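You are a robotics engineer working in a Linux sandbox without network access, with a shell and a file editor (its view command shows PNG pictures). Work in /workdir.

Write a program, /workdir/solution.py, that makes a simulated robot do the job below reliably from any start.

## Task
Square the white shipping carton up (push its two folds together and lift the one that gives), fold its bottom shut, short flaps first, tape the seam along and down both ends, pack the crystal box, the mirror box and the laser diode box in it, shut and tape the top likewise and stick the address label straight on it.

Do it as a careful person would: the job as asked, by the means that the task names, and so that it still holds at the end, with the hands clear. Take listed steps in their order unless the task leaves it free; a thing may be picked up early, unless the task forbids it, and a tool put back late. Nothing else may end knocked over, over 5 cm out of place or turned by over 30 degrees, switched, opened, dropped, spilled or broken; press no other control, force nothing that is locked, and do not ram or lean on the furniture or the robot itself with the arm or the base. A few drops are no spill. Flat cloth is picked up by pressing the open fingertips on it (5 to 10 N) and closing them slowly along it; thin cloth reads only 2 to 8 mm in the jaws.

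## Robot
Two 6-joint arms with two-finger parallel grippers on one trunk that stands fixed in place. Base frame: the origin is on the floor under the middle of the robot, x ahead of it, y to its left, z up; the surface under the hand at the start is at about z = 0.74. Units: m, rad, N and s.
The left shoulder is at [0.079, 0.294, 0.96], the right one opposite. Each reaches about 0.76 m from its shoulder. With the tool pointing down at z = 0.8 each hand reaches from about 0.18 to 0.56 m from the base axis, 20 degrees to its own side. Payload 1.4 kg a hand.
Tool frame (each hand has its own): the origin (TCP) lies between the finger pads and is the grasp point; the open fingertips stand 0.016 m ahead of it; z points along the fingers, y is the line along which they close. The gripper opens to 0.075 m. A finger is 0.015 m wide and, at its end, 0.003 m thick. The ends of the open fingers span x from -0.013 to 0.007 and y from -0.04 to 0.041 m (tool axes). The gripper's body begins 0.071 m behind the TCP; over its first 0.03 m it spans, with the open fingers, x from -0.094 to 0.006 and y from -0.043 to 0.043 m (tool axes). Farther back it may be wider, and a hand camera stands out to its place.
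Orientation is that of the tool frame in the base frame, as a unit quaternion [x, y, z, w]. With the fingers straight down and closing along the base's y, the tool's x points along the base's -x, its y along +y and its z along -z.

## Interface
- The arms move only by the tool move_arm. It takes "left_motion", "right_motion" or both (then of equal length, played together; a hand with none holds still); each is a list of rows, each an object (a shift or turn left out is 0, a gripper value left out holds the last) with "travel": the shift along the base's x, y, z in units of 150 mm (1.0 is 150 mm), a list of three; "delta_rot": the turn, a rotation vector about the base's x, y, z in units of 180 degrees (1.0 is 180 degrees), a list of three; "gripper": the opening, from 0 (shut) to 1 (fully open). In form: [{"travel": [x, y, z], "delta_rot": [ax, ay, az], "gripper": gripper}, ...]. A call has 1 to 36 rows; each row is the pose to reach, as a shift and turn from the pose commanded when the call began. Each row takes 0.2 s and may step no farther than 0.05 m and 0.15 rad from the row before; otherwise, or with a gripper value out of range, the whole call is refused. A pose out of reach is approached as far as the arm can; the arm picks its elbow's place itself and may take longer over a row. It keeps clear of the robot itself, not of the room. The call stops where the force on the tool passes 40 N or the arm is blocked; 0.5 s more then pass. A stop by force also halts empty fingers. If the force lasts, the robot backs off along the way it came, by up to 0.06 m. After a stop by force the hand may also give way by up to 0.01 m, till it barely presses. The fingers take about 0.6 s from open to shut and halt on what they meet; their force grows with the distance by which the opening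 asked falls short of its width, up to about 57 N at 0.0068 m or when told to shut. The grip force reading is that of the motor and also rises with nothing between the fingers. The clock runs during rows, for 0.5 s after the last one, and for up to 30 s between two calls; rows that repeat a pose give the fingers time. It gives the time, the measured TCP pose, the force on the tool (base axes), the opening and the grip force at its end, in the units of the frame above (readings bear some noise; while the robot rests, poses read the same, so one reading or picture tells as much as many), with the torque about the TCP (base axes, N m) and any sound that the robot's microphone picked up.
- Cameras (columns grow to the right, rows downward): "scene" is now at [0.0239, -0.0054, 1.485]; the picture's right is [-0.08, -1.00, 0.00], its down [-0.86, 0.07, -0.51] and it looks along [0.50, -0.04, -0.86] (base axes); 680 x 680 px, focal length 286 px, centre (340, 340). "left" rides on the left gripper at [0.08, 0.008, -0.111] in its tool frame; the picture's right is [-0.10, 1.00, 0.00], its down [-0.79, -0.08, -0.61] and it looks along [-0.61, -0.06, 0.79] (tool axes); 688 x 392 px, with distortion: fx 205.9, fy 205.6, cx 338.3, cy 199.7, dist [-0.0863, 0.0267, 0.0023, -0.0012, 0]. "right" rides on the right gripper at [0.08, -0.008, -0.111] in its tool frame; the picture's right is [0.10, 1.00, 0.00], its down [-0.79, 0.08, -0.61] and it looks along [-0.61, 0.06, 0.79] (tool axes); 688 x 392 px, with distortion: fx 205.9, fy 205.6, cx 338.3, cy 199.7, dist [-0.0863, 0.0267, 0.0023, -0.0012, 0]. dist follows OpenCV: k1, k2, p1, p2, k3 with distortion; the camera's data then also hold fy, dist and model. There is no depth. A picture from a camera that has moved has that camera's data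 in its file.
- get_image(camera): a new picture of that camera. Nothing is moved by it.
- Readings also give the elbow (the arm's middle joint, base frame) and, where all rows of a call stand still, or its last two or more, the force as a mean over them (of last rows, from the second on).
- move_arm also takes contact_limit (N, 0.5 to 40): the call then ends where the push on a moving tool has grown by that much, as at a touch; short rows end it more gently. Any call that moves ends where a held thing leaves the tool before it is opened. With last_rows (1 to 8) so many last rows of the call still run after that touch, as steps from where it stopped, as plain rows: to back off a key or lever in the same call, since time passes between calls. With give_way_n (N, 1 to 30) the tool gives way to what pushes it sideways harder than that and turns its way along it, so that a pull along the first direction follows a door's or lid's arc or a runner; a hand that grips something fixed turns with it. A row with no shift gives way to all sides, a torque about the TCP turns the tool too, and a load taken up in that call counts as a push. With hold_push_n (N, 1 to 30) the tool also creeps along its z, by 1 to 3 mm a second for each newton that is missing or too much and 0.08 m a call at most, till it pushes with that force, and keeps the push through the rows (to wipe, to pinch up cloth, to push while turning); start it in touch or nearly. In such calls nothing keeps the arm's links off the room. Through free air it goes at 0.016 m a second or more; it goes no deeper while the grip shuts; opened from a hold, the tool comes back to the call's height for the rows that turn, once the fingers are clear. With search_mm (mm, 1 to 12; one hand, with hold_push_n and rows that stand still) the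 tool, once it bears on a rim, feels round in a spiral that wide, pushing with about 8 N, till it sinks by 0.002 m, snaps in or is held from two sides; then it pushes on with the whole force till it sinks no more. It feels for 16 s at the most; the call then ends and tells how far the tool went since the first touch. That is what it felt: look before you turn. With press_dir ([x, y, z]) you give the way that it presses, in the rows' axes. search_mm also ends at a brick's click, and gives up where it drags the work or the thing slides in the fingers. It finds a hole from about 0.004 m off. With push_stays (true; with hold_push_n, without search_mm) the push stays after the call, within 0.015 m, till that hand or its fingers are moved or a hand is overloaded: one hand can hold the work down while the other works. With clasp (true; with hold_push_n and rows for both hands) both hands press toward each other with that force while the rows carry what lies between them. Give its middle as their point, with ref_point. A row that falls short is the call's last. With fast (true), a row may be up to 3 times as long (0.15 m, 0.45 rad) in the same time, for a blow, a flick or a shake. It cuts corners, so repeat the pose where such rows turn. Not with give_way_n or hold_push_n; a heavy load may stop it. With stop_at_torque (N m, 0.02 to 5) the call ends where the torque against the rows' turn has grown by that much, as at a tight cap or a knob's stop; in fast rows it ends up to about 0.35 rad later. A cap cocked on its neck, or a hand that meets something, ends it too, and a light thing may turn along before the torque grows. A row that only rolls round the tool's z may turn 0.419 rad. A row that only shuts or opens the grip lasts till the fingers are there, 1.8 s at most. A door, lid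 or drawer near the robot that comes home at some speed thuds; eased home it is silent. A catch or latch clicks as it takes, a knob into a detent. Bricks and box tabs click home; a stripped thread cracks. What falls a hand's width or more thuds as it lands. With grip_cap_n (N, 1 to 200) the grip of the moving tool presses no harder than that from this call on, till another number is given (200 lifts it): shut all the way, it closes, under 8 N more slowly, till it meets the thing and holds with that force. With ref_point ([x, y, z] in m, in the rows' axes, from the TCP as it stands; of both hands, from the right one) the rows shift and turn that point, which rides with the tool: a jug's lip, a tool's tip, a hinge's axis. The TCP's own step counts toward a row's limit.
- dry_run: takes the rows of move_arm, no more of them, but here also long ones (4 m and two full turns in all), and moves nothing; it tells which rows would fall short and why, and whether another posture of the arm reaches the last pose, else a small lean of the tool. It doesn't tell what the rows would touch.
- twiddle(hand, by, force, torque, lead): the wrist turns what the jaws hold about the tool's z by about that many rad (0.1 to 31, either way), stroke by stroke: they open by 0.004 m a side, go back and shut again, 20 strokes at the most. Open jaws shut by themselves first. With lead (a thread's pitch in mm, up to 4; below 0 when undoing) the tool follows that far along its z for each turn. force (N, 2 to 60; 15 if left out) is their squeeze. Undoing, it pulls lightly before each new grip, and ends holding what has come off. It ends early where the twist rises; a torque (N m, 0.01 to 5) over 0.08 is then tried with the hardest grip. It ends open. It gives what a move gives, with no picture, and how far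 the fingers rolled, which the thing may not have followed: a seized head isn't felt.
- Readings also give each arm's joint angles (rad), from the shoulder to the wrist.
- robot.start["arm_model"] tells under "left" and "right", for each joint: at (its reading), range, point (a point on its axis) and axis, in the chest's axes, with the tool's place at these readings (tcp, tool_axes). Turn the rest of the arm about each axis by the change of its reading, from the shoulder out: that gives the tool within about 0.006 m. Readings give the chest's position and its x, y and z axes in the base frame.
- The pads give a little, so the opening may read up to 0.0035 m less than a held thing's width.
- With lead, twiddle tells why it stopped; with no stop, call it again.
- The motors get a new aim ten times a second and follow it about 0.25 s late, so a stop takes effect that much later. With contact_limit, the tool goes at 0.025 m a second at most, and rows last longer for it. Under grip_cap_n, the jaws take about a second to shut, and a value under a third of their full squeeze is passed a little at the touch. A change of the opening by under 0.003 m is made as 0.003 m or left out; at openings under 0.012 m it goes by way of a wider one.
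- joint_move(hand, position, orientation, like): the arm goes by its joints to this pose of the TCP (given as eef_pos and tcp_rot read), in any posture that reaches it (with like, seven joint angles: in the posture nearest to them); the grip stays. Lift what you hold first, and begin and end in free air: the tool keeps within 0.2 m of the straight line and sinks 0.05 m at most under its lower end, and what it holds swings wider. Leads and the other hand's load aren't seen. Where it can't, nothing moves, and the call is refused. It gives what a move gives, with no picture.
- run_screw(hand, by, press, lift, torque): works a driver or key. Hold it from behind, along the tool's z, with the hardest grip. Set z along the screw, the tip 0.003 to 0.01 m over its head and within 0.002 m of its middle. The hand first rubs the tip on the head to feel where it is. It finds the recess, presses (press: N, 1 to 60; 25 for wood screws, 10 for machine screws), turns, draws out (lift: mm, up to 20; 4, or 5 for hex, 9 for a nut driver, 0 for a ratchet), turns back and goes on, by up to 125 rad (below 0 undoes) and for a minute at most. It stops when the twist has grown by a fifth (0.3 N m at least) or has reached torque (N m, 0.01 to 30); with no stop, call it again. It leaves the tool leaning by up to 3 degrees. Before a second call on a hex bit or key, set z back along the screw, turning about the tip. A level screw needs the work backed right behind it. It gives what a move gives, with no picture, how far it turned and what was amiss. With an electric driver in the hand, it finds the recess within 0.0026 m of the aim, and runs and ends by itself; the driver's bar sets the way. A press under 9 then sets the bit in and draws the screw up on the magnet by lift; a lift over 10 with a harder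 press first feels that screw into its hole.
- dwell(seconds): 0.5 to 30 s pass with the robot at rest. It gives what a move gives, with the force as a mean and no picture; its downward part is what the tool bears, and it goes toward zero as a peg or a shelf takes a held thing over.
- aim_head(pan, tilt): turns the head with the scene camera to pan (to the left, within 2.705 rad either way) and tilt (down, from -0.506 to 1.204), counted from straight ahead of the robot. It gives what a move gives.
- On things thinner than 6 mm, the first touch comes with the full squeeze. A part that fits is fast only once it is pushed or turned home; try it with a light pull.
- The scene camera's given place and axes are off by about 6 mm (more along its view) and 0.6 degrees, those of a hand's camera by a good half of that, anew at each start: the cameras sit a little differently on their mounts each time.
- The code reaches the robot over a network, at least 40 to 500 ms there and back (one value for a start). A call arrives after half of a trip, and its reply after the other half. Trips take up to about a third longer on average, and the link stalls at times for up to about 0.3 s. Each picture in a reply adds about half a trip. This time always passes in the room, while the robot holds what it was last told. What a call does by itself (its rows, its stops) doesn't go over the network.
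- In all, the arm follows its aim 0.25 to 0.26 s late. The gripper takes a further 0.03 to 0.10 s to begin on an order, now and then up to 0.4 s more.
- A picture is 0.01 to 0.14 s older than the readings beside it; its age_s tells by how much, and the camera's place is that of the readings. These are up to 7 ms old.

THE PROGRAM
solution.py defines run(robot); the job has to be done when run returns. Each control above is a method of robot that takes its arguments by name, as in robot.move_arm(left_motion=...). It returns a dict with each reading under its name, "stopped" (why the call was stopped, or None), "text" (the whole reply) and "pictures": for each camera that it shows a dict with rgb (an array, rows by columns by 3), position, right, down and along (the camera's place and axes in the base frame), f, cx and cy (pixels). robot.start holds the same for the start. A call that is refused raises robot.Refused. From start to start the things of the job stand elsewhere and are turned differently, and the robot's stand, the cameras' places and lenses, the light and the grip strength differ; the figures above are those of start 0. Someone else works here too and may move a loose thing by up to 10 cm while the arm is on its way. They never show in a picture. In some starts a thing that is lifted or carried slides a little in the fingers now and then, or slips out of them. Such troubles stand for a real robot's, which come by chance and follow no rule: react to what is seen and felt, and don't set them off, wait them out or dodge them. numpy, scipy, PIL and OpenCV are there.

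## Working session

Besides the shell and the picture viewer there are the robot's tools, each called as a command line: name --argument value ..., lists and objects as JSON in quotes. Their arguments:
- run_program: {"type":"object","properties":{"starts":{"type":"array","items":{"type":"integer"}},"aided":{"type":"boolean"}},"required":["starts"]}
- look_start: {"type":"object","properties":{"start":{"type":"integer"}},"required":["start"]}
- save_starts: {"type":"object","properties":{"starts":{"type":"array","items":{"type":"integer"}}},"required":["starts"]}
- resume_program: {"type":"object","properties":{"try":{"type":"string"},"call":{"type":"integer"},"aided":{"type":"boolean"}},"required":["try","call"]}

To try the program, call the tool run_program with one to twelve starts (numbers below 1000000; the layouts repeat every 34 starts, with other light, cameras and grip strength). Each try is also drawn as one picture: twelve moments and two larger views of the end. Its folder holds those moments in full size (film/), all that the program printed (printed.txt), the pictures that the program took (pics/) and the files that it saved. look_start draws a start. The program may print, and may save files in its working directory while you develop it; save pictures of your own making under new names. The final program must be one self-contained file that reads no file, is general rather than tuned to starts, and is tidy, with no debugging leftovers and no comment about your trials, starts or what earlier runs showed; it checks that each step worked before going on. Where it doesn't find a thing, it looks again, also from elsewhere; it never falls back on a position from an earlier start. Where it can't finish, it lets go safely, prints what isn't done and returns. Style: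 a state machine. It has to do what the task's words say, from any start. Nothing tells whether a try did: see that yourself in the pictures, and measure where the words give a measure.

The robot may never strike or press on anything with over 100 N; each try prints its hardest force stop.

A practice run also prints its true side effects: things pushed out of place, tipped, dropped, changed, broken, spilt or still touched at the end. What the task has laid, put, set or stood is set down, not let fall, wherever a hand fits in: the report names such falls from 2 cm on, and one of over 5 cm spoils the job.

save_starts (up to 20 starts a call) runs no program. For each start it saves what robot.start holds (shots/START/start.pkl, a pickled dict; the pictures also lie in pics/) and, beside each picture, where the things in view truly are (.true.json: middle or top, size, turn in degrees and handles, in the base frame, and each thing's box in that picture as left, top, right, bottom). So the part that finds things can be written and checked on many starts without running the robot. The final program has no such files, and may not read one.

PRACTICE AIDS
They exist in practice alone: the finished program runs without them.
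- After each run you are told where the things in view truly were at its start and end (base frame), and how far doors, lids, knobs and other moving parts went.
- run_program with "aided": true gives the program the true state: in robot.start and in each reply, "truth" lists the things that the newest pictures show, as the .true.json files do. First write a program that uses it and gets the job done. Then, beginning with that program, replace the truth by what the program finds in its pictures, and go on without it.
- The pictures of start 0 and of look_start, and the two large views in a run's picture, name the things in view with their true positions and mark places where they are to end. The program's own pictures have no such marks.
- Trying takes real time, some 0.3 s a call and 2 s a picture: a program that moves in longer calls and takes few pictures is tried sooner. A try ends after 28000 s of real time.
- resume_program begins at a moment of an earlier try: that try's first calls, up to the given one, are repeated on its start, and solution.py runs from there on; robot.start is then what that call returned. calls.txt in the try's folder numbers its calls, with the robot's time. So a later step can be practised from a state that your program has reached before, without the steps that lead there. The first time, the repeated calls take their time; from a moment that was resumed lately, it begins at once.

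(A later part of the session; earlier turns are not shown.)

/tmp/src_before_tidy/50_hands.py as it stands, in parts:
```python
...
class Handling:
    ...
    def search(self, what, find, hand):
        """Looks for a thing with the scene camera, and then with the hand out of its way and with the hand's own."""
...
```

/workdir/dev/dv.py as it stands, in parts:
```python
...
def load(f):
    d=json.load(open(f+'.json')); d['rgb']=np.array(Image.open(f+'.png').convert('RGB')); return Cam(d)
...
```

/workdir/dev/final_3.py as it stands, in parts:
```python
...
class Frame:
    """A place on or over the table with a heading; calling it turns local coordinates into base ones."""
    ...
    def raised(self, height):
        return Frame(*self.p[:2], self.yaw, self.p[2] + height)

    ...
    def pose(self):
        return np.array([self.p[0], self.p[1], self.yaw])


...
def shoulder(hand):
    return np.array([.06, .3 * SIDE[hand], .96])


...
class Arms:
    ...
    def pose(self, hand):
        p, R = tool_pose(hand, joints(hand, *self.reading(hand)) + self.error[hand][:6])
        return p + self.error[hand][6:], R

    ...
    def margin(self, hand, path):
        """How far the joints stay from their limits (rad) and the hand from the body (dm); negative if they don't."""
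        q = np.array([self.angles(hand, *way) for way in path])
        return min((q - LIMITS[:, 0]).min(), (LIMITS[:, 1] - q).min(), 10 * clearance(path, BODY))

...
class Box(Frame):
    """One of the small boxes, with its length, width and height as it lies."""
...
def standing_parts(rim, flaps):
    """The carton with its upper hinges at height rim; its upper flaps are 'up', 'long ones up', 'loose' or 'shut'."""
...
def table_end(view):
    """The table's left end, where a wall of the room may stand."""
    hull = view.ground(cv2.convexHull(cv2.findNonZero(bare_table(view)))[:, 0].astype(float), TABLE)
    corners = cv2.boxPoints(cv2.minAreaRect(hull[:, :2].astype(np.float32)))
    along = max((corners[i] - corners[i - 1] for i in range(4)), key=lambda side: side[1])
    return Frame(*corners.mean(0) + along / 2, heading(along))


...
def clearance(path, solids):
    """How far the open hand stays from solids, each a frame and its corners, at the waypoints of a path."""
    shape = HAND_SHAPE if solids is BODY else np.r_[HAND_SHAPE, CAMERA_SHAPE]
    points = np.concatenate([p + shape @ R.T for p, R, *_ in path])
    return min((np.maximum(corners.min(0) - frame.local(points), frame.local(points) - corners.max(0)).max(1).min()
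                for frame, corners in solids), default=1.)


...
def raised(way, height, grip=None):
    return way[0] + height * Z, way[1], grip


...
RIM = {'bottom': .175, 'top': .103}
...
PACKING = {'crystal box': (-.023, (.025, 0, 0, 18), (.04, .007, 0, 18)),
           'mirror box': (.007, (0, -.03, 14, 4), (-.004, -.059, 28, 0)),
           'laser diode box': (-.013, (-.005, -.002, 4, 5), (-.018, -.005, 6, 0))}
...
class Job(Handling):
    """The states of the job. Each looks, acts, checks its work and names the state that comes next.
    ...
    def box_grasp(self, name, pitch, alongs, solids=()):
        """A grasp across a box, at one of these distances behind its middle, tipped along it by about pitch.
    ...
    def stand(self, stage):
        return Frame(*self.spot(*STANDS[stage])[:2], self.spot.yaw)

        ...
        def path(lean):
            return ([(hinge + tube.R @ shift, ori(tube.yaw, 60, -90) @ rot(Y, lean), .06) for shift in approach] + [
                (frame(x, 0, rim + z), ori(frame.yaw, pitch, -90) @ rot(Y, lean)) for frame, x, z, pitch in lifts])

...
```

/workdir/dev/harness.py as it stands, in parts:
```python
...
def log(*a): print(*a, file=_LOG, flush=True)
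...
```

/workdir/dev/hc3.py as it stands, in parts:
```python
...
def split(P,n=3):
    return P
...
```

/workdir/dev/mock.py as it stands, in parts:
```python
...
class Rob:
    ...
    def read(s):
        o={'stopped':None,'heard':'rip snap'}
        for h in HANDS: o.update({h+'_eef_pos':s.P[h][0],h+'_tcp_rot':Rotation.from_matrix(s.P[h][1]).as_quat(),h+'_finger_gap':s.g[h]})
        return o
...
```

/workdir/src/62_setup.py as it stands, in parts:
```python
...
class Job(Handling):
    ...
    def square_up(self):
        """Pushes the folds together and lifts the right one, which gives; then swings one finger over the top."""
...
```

```bash
cd /workdir && sed -n '560,582p' runs/174_start237/calls.txt | tr '\n' ';'; echo; grep -B4 -A1 STOP runs/175_start237/log.txt | cut -c1-700 | sed -E 's/ +/ /g' | head -16; grep -h "^   W" runs/1[5-7]*/log.txt | head -20; grep -n "tape gun is not to be seen" -B14 runs/175_start237/log.txt | cut -c1-150 | head -40
```

```text
560 1084.8 s get_image;561 1089.7 s move_arm;562 1090.0 s get_image;563 1092.5 s move_arm;564 1095.9 s move_arm;565 1096.2 s get_image;566 1096.8 s get_image;567 1097.4 s get_image;568 1099.0 s move_arm;569 1100.2 s move_arm;570 1100.4 s get_image;571 1105.4 s move_arm;572 1105.8 s get_image;573 1108.4 s move_arm;574 1111.8 s move_arm;575 1112.1 s get_image;576 1112.6 s get_image;577 1113.1 s get_image;578 1114.6 s move_arm;579 1115.8 s move_arm;580 1116.0 s get_image;581 1120.9 s move_arm;582 1121.2 s get_image;
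 153 [269] square_up:1419 l e[-5,5,-7] a2 F[0,0,0] g0 m44 r e[2,0,2] a1 F[0,0,-1] g74 m44 | C[0.371, -0.207, 0.742] y-160 t0 w2
 154 [271] square_up:1420 l e[-5,5,8] a2 F[6,-10,-14] g0 m45 r e[2,0,2] a0 F[0,0,-1] g74 m44 | C[0.371, -0.207, 0.742] y-160 t0 w2
 155 [273] square_up:1425 l e[-5,5,0] a2 F[3,-4,-6] g0 m44 r e[1,-17,0] a3 F[0,3,0] g74 m37 | C[0.371, -0.207, 0.742] y-160 t0 w2
 156 [275] square_up:1427 l e[-5,3,0] a2 F[3,-9,-6] g0 m44 r e[0,2,-1] a2 F[0,6,0] g75 m39 | C[0.371, -0.207, 0.742] y-160 t0 w2
 STOP {'stopped': 'stopped in row 9 (left hand): the force on the tool passed its limit at 40 N (the readings are from after the stop); the commanded pose is now the measured one', 'time_s': 277.9, 'left_eef_pos': [0.3874, 0.0364, 0.7476], 'left_tcp_rot': [-0.11, 0.927, -0.283, 0.22], 'left_wrist_force': [1.1, 0.7, -0.3], 'left_moment': [0.07, 0.0, 0.03], 'left_finger_gap': 0.0, 'left_grip_force': 40.9, 'left_joint angles': [0.532, 0.646, 0.0, 2.297, -0.517, 1.398, 0.834], 'left_elbow': [0.2141, 0.2089, 1.1711], 'right_eef_pos': [0.4116, -0.3473, 0.7948], 'right_tcp_rot': [0.684, 0.723, -0.067, 0.063], 'right_wrist_force': [-0.3, -1.4, 0.2], 'right_moment': [-0.06, -0.04, -0.02], 'right_fi
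 157 [278] square_up:1427 l e[0,0,0] a0 F[0,0,0] g0 m43 r e[0,0,0] a0 F[0,0,0] g74 m41 stopped in row 9 (left hand): the force on the tool passed its limit at 40 N (the readings are from after the stop); the commanded pose is now the measured one | C[0.371, -0.207, 0.742] y-160 t0 w2
--
 ODD {'stops so far': '1, the hardest at 40 N'}
 200 [347] square_up:1425 l e[-5,6,0] a2 F[3,-5,-8] g0 m44 r e[2,-15,0] a3 F[0,2,0] g75 m37 | C[0.371, -0.207, 0.742] y-160 t0 w2
 ODD {'stops so far': '1, the hardest at 40 N'}
 201 [349] square_up:1427 l e[-6,5,0] a1 F[4,-10,-7] g0 m44 r e[1,4,-2] a2 F[0,6,1] g75 m39 | C[0.371, -0.207, 0.742] y-160 t0 w10
 STOP {'stopped': 'stopped in row 9 (left hand): the force on the tool passed its limit at 40 N (the readings are from after the stop); the commanded pose is now the measured one', 'time_s': 351.6, 'left_eef_pos': [0.3851, 0.0403, 0.7475], 'left_tcp_rot': [-0.113, 0.928, -0.273, 0.227], 'left_wrist_force': [-0.8, 0.8, 0.0], 'left_moment': [0.07, 0.01, 0.0], 'left_finger_gap': 0.0, 'left_grip_force': 41.1, 'left_joint angles': [0.539, 0.634, 0.0, 2.32, -0.524, 1.428, 0.836], 'left_elbow': [0.2111, 0.209, 1.1729], 'right_eef_pos': [0.4127, -0.3455, 0.7943], 'right_tcp_rot': [0.683, 0.724, -0.072, 0.071], 'right_wrist_force': [0.7, -0.8, -0.8], 'right_moment': [-0.06, -0.04, 0.0], 'right_fing
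 202 [352] square_up:1427 l e[0,0,0] a0 F[0,0,0] g0 m42 r e[0,0,0] a0 F[0,0,0] g75 m40 stopped in row 9 (left hand): the force on the tool passed its limit at 40 N (the readings are from after the stop); the commanded pose is now the measured one | C[0.371, -0.207, 0.742] y-160 t0 w2
57-  67 [128] let_go:934<set_aside:1167 l e[-1,-1,-2] a4 F[0,0,1] g62 m-9   | C[0.371, -0.207, 0.742] y-160 t0 w2
58-  68 [131] home:894<set_aside:1168 l e[-2,-1,-3] a1 F[0,0,3] g62 m11   | C[0.371, -0.207, 0.742] y-160 t0 w2
59-  ? find_box crystal box (0.592,0.250,22.4) T(0.371,-0.207,-70.0)
60-== make_room bottom call 69 t 131 | C[0.371, -0.207, 0.742] y-160 t0 w2
61-== clear_gun bottom call 69 t 131 | C[0.371, -0.207, 0.742] y-160 t0 w2
62-  ? find_gun None T(0.371,-0.207,-70.0)
63-  71 [135] search:902<find_gun:1174 r e[-1,0,0] a0 F[0,0,0] g75 m10   | C[0.371, -0.207, 0.742] y-160 t0 w2
64-  ? find_gun None T(0.371,-0.207,-70.0)
65-  ? find_gun None T(0.371,-0.207,-70.0)
66-  74 [142] home:894<search:904 r e[1,-1,0] a0 F[0,0,0] g75 m10   | C[0.371, -0.207, 0.742] y-160 t0 w2
67-  75 [144] search:902<find_gun:1174 r e[1,1,1] a0 F[0,0,-1] g75 m10   | C[0.371, -0.207, 0.742] y-160 t0 w2
68-  ? find_gun None T(0.371,-0.207,-70.0)
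69-  ? find_gun None T(0.371,-0.207,-70.0)
70-  78 [150] home:894<search:904 r e[-1,0,-2] a0 F[0,0,1] g75 m10   | C[0.371, -0.207, 0.742] y-160 t0 w2
71:!! clear_gun Failed('the tape gun is not to be seen')
```

```bash
cd /workdir && python3 - <<'E'
import glob,re
out=[]
for f in sorted(glob.glob('runs/1[4-7][0-9]_start*/log.txt')):
    t=open(f).read()
    for blk in re.findall(r'== square_up.*?(?=\n== )',t,re.S):
        L=[l for l in blk.split('\n') if 'square_up:' in l and 'LAG' in l and re.search(r'F\[-?\d+,1[5-9],|F\[-?\d+,2\d,',l.split(' r e')[-1])]
        lag=[(re.search(r'LAG(\d+) r e',l) or [0,'-'])[1] for l in L]
        res='STOP' if 'passed its limit' in blk else 'FAIL' if 'did not give' in blk else 'ok'
        if L or res!='ok': out.append(f"{f.split('start')[1].split('/')[0]}:{res}:{'/'.join(lag)}")
print(' '.join(out))
from collections import Counter
print(Counter((o.split(':')[1],len([x for x in o.split(':')[2].split('/') if x])) for o in out))
E
```

```text
108:FAIL:101/115 108:FAIL:101/116 108:ok:103 114:ok:97 63:ok:105 64:ok:101 66:STOP: 66:ok:104 108:FAIL:103/122/97/120 108:FAIL:106/125/99/123 108:FAIL:107/126/101/125 108:FAIL:104/123/97/120 108:ok:104 108:FAIL:102/80/83 108:ok:102/81 101:ok:102 104:ok:107 125:FAIL:98/79/80 125:ok:99 137:ok:94 151:ok:107/84 160:ok:105 138:ok:107 166:ok:100 171:ok:95 174:ok:99 177:ok:101 180:ok:98 181:ok:100 182:ok:99 183:ok:94 184:FAIL:103/82/84 184:ok:105 186:STOP: 186:ok:102 187:FAIL:101/79/81 187:ok:102/80 188:ok:112 189:ok:99 190:ok:96 191:FAIL:103/81/82 191:FAIL:107/84/86 191:ok:111/87 192:ok:102 193:ok:97 194:ok:105 195:FAIL:102/81/83 195:FAIL:103/82/83 195:FAIL:103/82/84 195:ok:105 196:FAIL:103/82/84 196:ok:103 197:ok:96 197:ok:101 198:ok:96/76 199:ok:102 200:ok:94 201:ok:104 202:ok:97 203:ok:101 204:ok:96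 205:ok:99 207:ok:102 208:ok:99 209:ok:100 210:ok:103/80 211:ok:104 206:ok:103 212:STOP: 212:STOP: 212:ok:103 213:ok:99 214:ok:97 215:ok:104 216:ok:99 220:ok:102 223:ok:93 227:ok:99 229:FAIL:102/82/83 229:ok:102 234:ok:105 237:STOP: 237:STOP: 237:ok:105 238:ok:97
Counter({('ok', 1): 56, ('FAIL', 3): 11, ('STOP', 0): 6, ('ok', 2): 6, ('FAIL', 4): 4, ('FAIL', 2): 2})
```

```bash
cd /workdir && for f in $(grep -l "topple_gun" runs/*/log.txt); do echo $f $(grep -c topple_gun $f) $(grep -m1 -B12 "topple_gun" $f | grep -E "find_gun \(|^==" | tail -2 | cut -c1-50 | tr '\n' ' ') $(grep -c "turn_gun_over" $f); done; cat > /tmp/c.py <<'E'
import sys,pickle; sys.path.insert(0,'/workdir'); sys.path.insert(0,'/workdir/dev')
import final_3 as S, numpy as np
from final_3 import *
class R:
    start=pickle.load(open('/workdir/shots/5000/start.pkl','rb'))
    def dry_run(s,**k): return {}
J=Job(R())
M=pickle.load(open('/workdir/runs/175_start237/memo.pkl','rb'))[-1]
J.arms.error=M['arms']['error']
for k in ('label','table_end','spot'): setattr(J,k,Frame(*M['job'][k][1:]))
B={n:Box(Frame(*v[1:4]),v[4],v[5]) for n,v in M['job']['boxes'].items()}; J.boxes=dict(B)
print({n:b.pose.round(3) for n,b in B.items()},J.table_end.pose,J.spot.pose)
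J.find_box=lambda n:B[n]
c=J.stand('packing'); sol=[(c,standing_parts(RIM['top'],'up')[0].corners)]
for n in B:
    for a in ((PACKING[n][2][2],[PACKING[n][0]]),(8,(0,.03,-.03))):
        g,room=J.box_grasp(n,*a,sol); print(n,a,round(room,4),round(J.arms.margin('left',[g,raised(g,.06)]),3),[round(clearance([g],[(o,o.corners)]),3) for o in B.values()],round(clearance([g],sol),3),np.linalg.norm((B[n].p-shoulder('left'))[:2]).round(3))
E
python3 /tmp/c.py
```

```text
runs/131_start57/log.txt 28 == exp top call 871 t 1790 | C[0.519, -0.148, 0.79 ? find_gun ('(0.428,-0.486,102.4)', False) T(0.5 0
runs/132_start57/log.txt 12 == exp top call 903 t 1856 | C[0.523, -0.113, 0.79 ? find_gun ('(0.453,-0.273,58.1)', False) T(0.59 0
runs/136_start67/log.txt 15 == return_gun top call 808 t 1552 | C[0.509, -0.14 ? find_gun ('(0.334,-0.653,117.0)', False) T(0.5 0
runs/158_start203/log.txt 2 == return_gun top call 790 t 1373 | C[0.503, -0.14 ? find_gun ('(0.192,-0.436,294.8)', False) T(0.5 0
{'mirror box': array([0.468, 0.102, 2.145]), 'laser diode box': array([  0.55 ,   0.163, 121.859]), 'crystal box': array([ 0.592,  0.25 , 22.426])} [ 0.85306472  0.10200375 45.04375458] [ 0.406 -0.105  0.   ]
mirror box (28, [0.007]) 0.0218 0.729 [np.float64(0.015), np.float64(0.022), np.float64(0.05)] 0.025 0.454
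mirror box (8, (0, 0.03, -0.03)) 0.0154 0.71 [np.float64(0.012), np.float64(0.021), np.float64(0.049)] 0.015 0.454
laser diode box (6, [-0.013]) 0.0151 0.194 [np.float64(0.015), np.float64(0.018), np.float64(0.029)] 0.069 0.509
laser diode box (8, (0, 0.03, -0.03)) 0.0103 0.17 [np.float64(0.021), np.float64(0.018), np.float64(0.01)] 0.068 0.509
crystal box (0, [-0.023]) -0.0057 -0.117 [np.float64(0.062), np.float64(0.047), np.float64(0.02)] 0.132 0.534
crystal box (8, (0, 0.03, -0.03)) 0.0157 0.153 [np.float64(0.079), np.float64(0.016), np.float64(0.018)] 0.134 0.534
```

```bash
cd /workdir && cp -r src dev/src_final3 && grep -n "def easiest" -A8 src/20_arms.py && grep -n "def box_grasp" -A22 src/6*.py | cut -c1-200 && grep -n "def set_aside" -A30 src/6*.py | cut -c1-210; grep -n "def drag_gun" -A14 src/6*.py | cut -c1-200;  grep -n "def topple_gun" -A20 src/6*.py | cut -c1-200; sed -n 90,140p dev/harness.py | cut -c1-260
```

```text
57:    def easiest(self, hand, paths, solids=()):
58-        """The first of the paths that is easy to reach and clear of the solids, or else the one nearest to that."""
59-        ranked = sorted(paths, key=lambda path: -min(self.margin(hand, path) / .11, clearance(path, solids) / .008, 1.))
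60-        if self.margin(hand, ranked[0]) < -.35:
61-            raise Failed(f'the {hand} hand cannot reach there')
62-        return next((path for path in ranked[:12] if self._passes_body(hand, path)), ranked[0])
63-
64-    def _passes_body(self, hand, path):
65-        """Where a path comes near the robot's body, asks the robot whether there is room to spare."""
src/62_setup.py:57:    def box_grasp(self, name, pitch, alongs, solids=()):
src/62_setup.py-58-        """A grasp across a box, at one of these distances behind its middle, tipped along it by about pitch.
src/62_setup.py-59-
src/62_setup.py-60-        Gives the grasp and how far it keeps the hand from the things around.
src/62_setup.py-61-        """
src/62_setup.py-62-        box = self.boxes[name] = self.find_box(name)
src/62_setup.py-63-        length, width, height = box.size
src/62_setup.py-64-        leans = sorted(product(range(-2, 3), repeat=2), key=lambda lean: np.hypot(lean[0], 1.5 * lean[1]))
src/62_setup.py-65-        alongs = np.clip(alongs, .015 - length / 2, length / 2 - .015)
src/62_setup.py-66-        turns = [box.R @ rot(Z, angle) for angle in range(0, 360, 90 if length == width else 180)]
src/62_setup.py-67-        grasps = [at(box(0, 0, height - BOX_DEPTH) - along * R[:, 0], R @ rot(X, 7 * side) @ ori(0, pitch + 9 * ahead))
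src/62_setup.py-68-                  for (side, ahead), along, R in product(leans, alongs, turns)]
src/62_setup.py-69-        solids = [*solids, (self.label, FEEDER_SHAPE)]
src/62_setup.py-70-        solids += [(other, other.corners) for other in self.boxes.values() if other is not box]
src/62_setup.py-71-        solids += [(self.table_end, ROOM_WALL)] if self.table_end.local(box.p)[0] < 0 else []
src/62_setup.py-72-        path = self.arms.easiest('left', [[g, raised(g, .06)] for g in grasps], solids)
src/62_setup.py-73-        return path[0], clearance(path, solids)
src/62_setup.py-74-
src/62_setup.py-75-    def take_box(self, name, grasp):
src/62_setup.py-76-        return self.take('left', name, self.boxes[name].parts, self.boxes[name], grasp, BOXES[name][1][1], BOX_SQUEEZE)
src/62_setup.py-77-
src/62_setup.py-78-    def in_the_way(self, points):
src/62_setup.py-79-        """Which of the points lie where the carton or the left hand will be."""
src/62_setup.py:100:    def set_aside(self, name, solids=()):
src/62_setup.py-101-        """Moves a box to a free place within easy reach."""
src/62_setup.py-102-        grasp, _ = self.box_grasp(name, 8, (0, .03, -.03), solids)
src/62_setup.py-103-        box, corners, width = self.boxes[name], self.boxes[name].corners, BOXES[name][1][1]
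src/62_setup.py-104-        free, askew = free_table(self.eyes.look(), [box(corners)]), box.yaw - heading(grasp[1][:, 1]) + 90
src/62_setup.py-105-        outline = np.r_[corners, box.local(grasp[0] + np.outer([-1, 1], grasp[1][:, 1]) * (width / 2 + .012))]
src/62_setup.py-106-
src/62_setup.py-107-        def worth(place):
src/62_setup.py-108-            room, stretch = free(place(outline)).min(), abs(np.linalg.norm((place.p - shoulder('left'))[:2]) - .33)
src/62_setup.py-109-            return room > .008, min(room, .04) - .05 * stretch - max(stretch - .1, 0) / 2
src/62_setup.py-110-
src/62_setup.py-111-        points = self.spot(np.array([[x, y, 0] for x in np.arange(-.17, .26, .01) for y in np.arange(.13, .52, .01)]))
src/62_setup.py-112-        places = [Frame(*p[:2], askew + heading(p - shoulder('left')) + angle) for p in points[free(points) > .03] for angle in (0, -25, 25)]
src/62_setup.py-113-        target = max((f for f in places if not self.in_the_way(f(corners) - [.008, .008, 0]).any()), key=worth, default=None)
src/62_setup.py-114-        if target is None or not worth(target)[0]:
src/62_setup.py-115-            raise Failed(f'there is no free place for the {name}')
src/62_setup.py-116-        box, grasp = self.take_box(name, grasp)
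src/62_setup.py-117-        low_way = [(point + .07 * Z, grasp[1]) for point in np.linspace(box.p, target.p, 6)]
src/62_setup.py-118-        lift = .055 if clearance(low_way, [(self.label, FEEDER_SHAPE)]) > .03 else .095
src/62_setup.py-119-        down = moved(grasp, box, target)
src/62_setup.py-120-        self.arms.move(.025, left=[raised(grasp, lift)])
src/62_setup.py-121-        self.arms.move(.025, by_joints=True, left=[raised(down, lift)])
src/62_setup.py-122-        self.arms.move(.012, hold=1, left=[raised(down, -.002)])
src/62_setup.py-123-        self.let_go('left', width)
src/62_setup.py-124-        self.home('left')
src/62_setup.py-125-        self.boxes[name] = self.find_box(name)
src/62_setup.py-126-
src/62_setup.py-127-    def find_gun(self):
src/62_setup.py-128-        """Finds the tape gun, and lays it on its plate if it has fallen otherwise."""
src/62_setup.py-129-        for _ in range(4):
src/62_setup.py-130-            self.gun, parts = self.search('tape gun', find_gun, 'right')
src/62_setup.py:139:    def drag_gun(self, parts):
src/62_setup.py-140-        """Presses the fingertips on the gun's head and draws that to the gun's place, or out from the robot's side."""
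src/62_setup.py-141-        head = np.append(parts[1].corners[:, :2].mean(0), parts[1].corners[:, 2].max())
src/62_setup.py-142-        end = self.gun(head) - .06 * Y if self.gun.p[0] < BESIDE else self.gun_place(head * Z)
src/62_setup.py-143-        arms, points = self.arms, np.linspace(self.gun(head), end, 5)
src/62_setup.py-144-        outward = heading(points[0] - shoulder('right'))
src/62_setup.py-145-        holds = [ori(outward + yaw, pitch) for pitch in (15, 25, 35, 42, 55) for yaw in (0, 45, 90)]
src/62_setup.py-146-        paths = [[raised(at(points[0], R), .07, 0.)] + [at(point, R) for point in points] for R in holds]
src/62_setup.py-147-        path = arms.easiest('right', paths, self.solids())
src/62_setup.py-148-        arms.move(by_joints=True, right=path[:1])
src/62_setup.py-149-        arms.move(.015, right=[raised(path[1], .01), pushing('right', path[1], -5 * Z)])
src/62_setup.py-150-        arms.move(.012, hold=1, right=[pushing('right', way, 2.5 * unit(points[-1] - points[0]) - 5 * Z) for way in path[2:]])
src/62_setup.py-151-        arms.shift(.02, right=[.02 * Z, .08 * Z])
src/62_setup.py-152-
src/62_setup.py-153-    def solids(self, flaps=.05):
src/62_setup.py:173:    def topple_gun(self, parts):
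src/62_setup.py-174-        """Twists the gun that stands on its roll past its balance, toward its plate if the arm can."""
src/62_setup.py-175-        arms, gun, handle = self.arms, self.gun, parts[0].corners.mean(0) + .004 * Z
src/62_setup.py-176-
src/62_setup.py-177-        def tipped(side, angle, R):
src/62_setup.py-178-            pivot, twist = gun(0, side * .029), rot(gun.R[:, 0], -side * angle)
src/62_setup.py-179-            return pivot + twist @ (gun(handle) - pivot), twist @ R
src/62_setup.py-180-
src/62_setup.py-181-        holds = [(side, ori(gun.yaw + angle, pitch)) for side in (-1, 1) for pitch in (0, 15, -15, 30, -30) for angle in (0, 180)]
src/62_setup.py-182-        path = self.gun_path(parts, [[tipped(side, 0, R), raised(tipped(side, 0, R), .08), tipped(side, 25, R), tipped(side, 50, R)] for side, R in holds])
src/62_setup.py-183-        seen, _ = self.take('right', 'tape gun', parts, gun, path[0], .034, 20)
src/62_setup.py-184-        self.way_back['right'], arms.carrying = None, False
src/62_setup.py-185-        arms.move(.01, .07, right=[moved(way, gun, seen) for way in path[2:]])
src/62_setup.py-186-        arms.fingers('right', .06, 200)
src/62_setup.py-187-        self.ease_off('right')
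src/62_setup.py-188-        self.home('right')
src/62_setup.py-189-
src/62_setup.py-190-    def turn_gun_over(self):
src/62_setup.py-191-        """Lifts the fallen gun's handle in a light grip till the gun hangs from it, and lays it on its other side."""
src/62_setup.py-192-        arms, gun = self.arms, self.gun
src/62_setup.py-193-        places = sorted(self.gun_places((-110, -130, -90, -150, -70, -170)), key=lambda place: -place[1].min())
        if STOP and name == STOP[0] and self.end == STOP[1] and self.strips >= STOP[2] and len(_MEM) > 1: return None
        try: return f(self)
        except Exception as e: log('!!', name, repr(e)); raise
    w.__name__ = name; setattr(Job, name, w)
for _n in STATES: _wrap_state(_n)
def run(robot):
    j = _J[0] = Job(_Rob(robot))
    if RESUME:
        m = _pk.loads(_b64.b64decode(RESUME)); _N[0] = m['call']; un = lambda v: Frame(*v[1:]) if isinstance(v, tuple) and isinstance(v[0], str) else {n: Box(Frame(*b[1:4]), *(b[4:] or BOXES[n])) if n in BOXES else b for n, b in v.items()} if isinstance(v, dic
        vars(j).update({k: un(v) for k, v in m['job'].items()}); vars(j.arms).update(m['arms']); vars(j.eyes).update(m['eyes']); j.survey = getattr(j, m['state'])
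    try: j.run()
    except Exception: log(_tb.format_exc()); print(_tb.format_exc()[-600:])
    log('END', _trs(), {h: np.round(np.r_[np.degrees(e[:6]), e[6:] * 1e3], 1).tolist() for h, e in j.arms.error.items()})
    if KEEP: _pk.dump(_PICS, open('pics.pkl', 'wb'))
```

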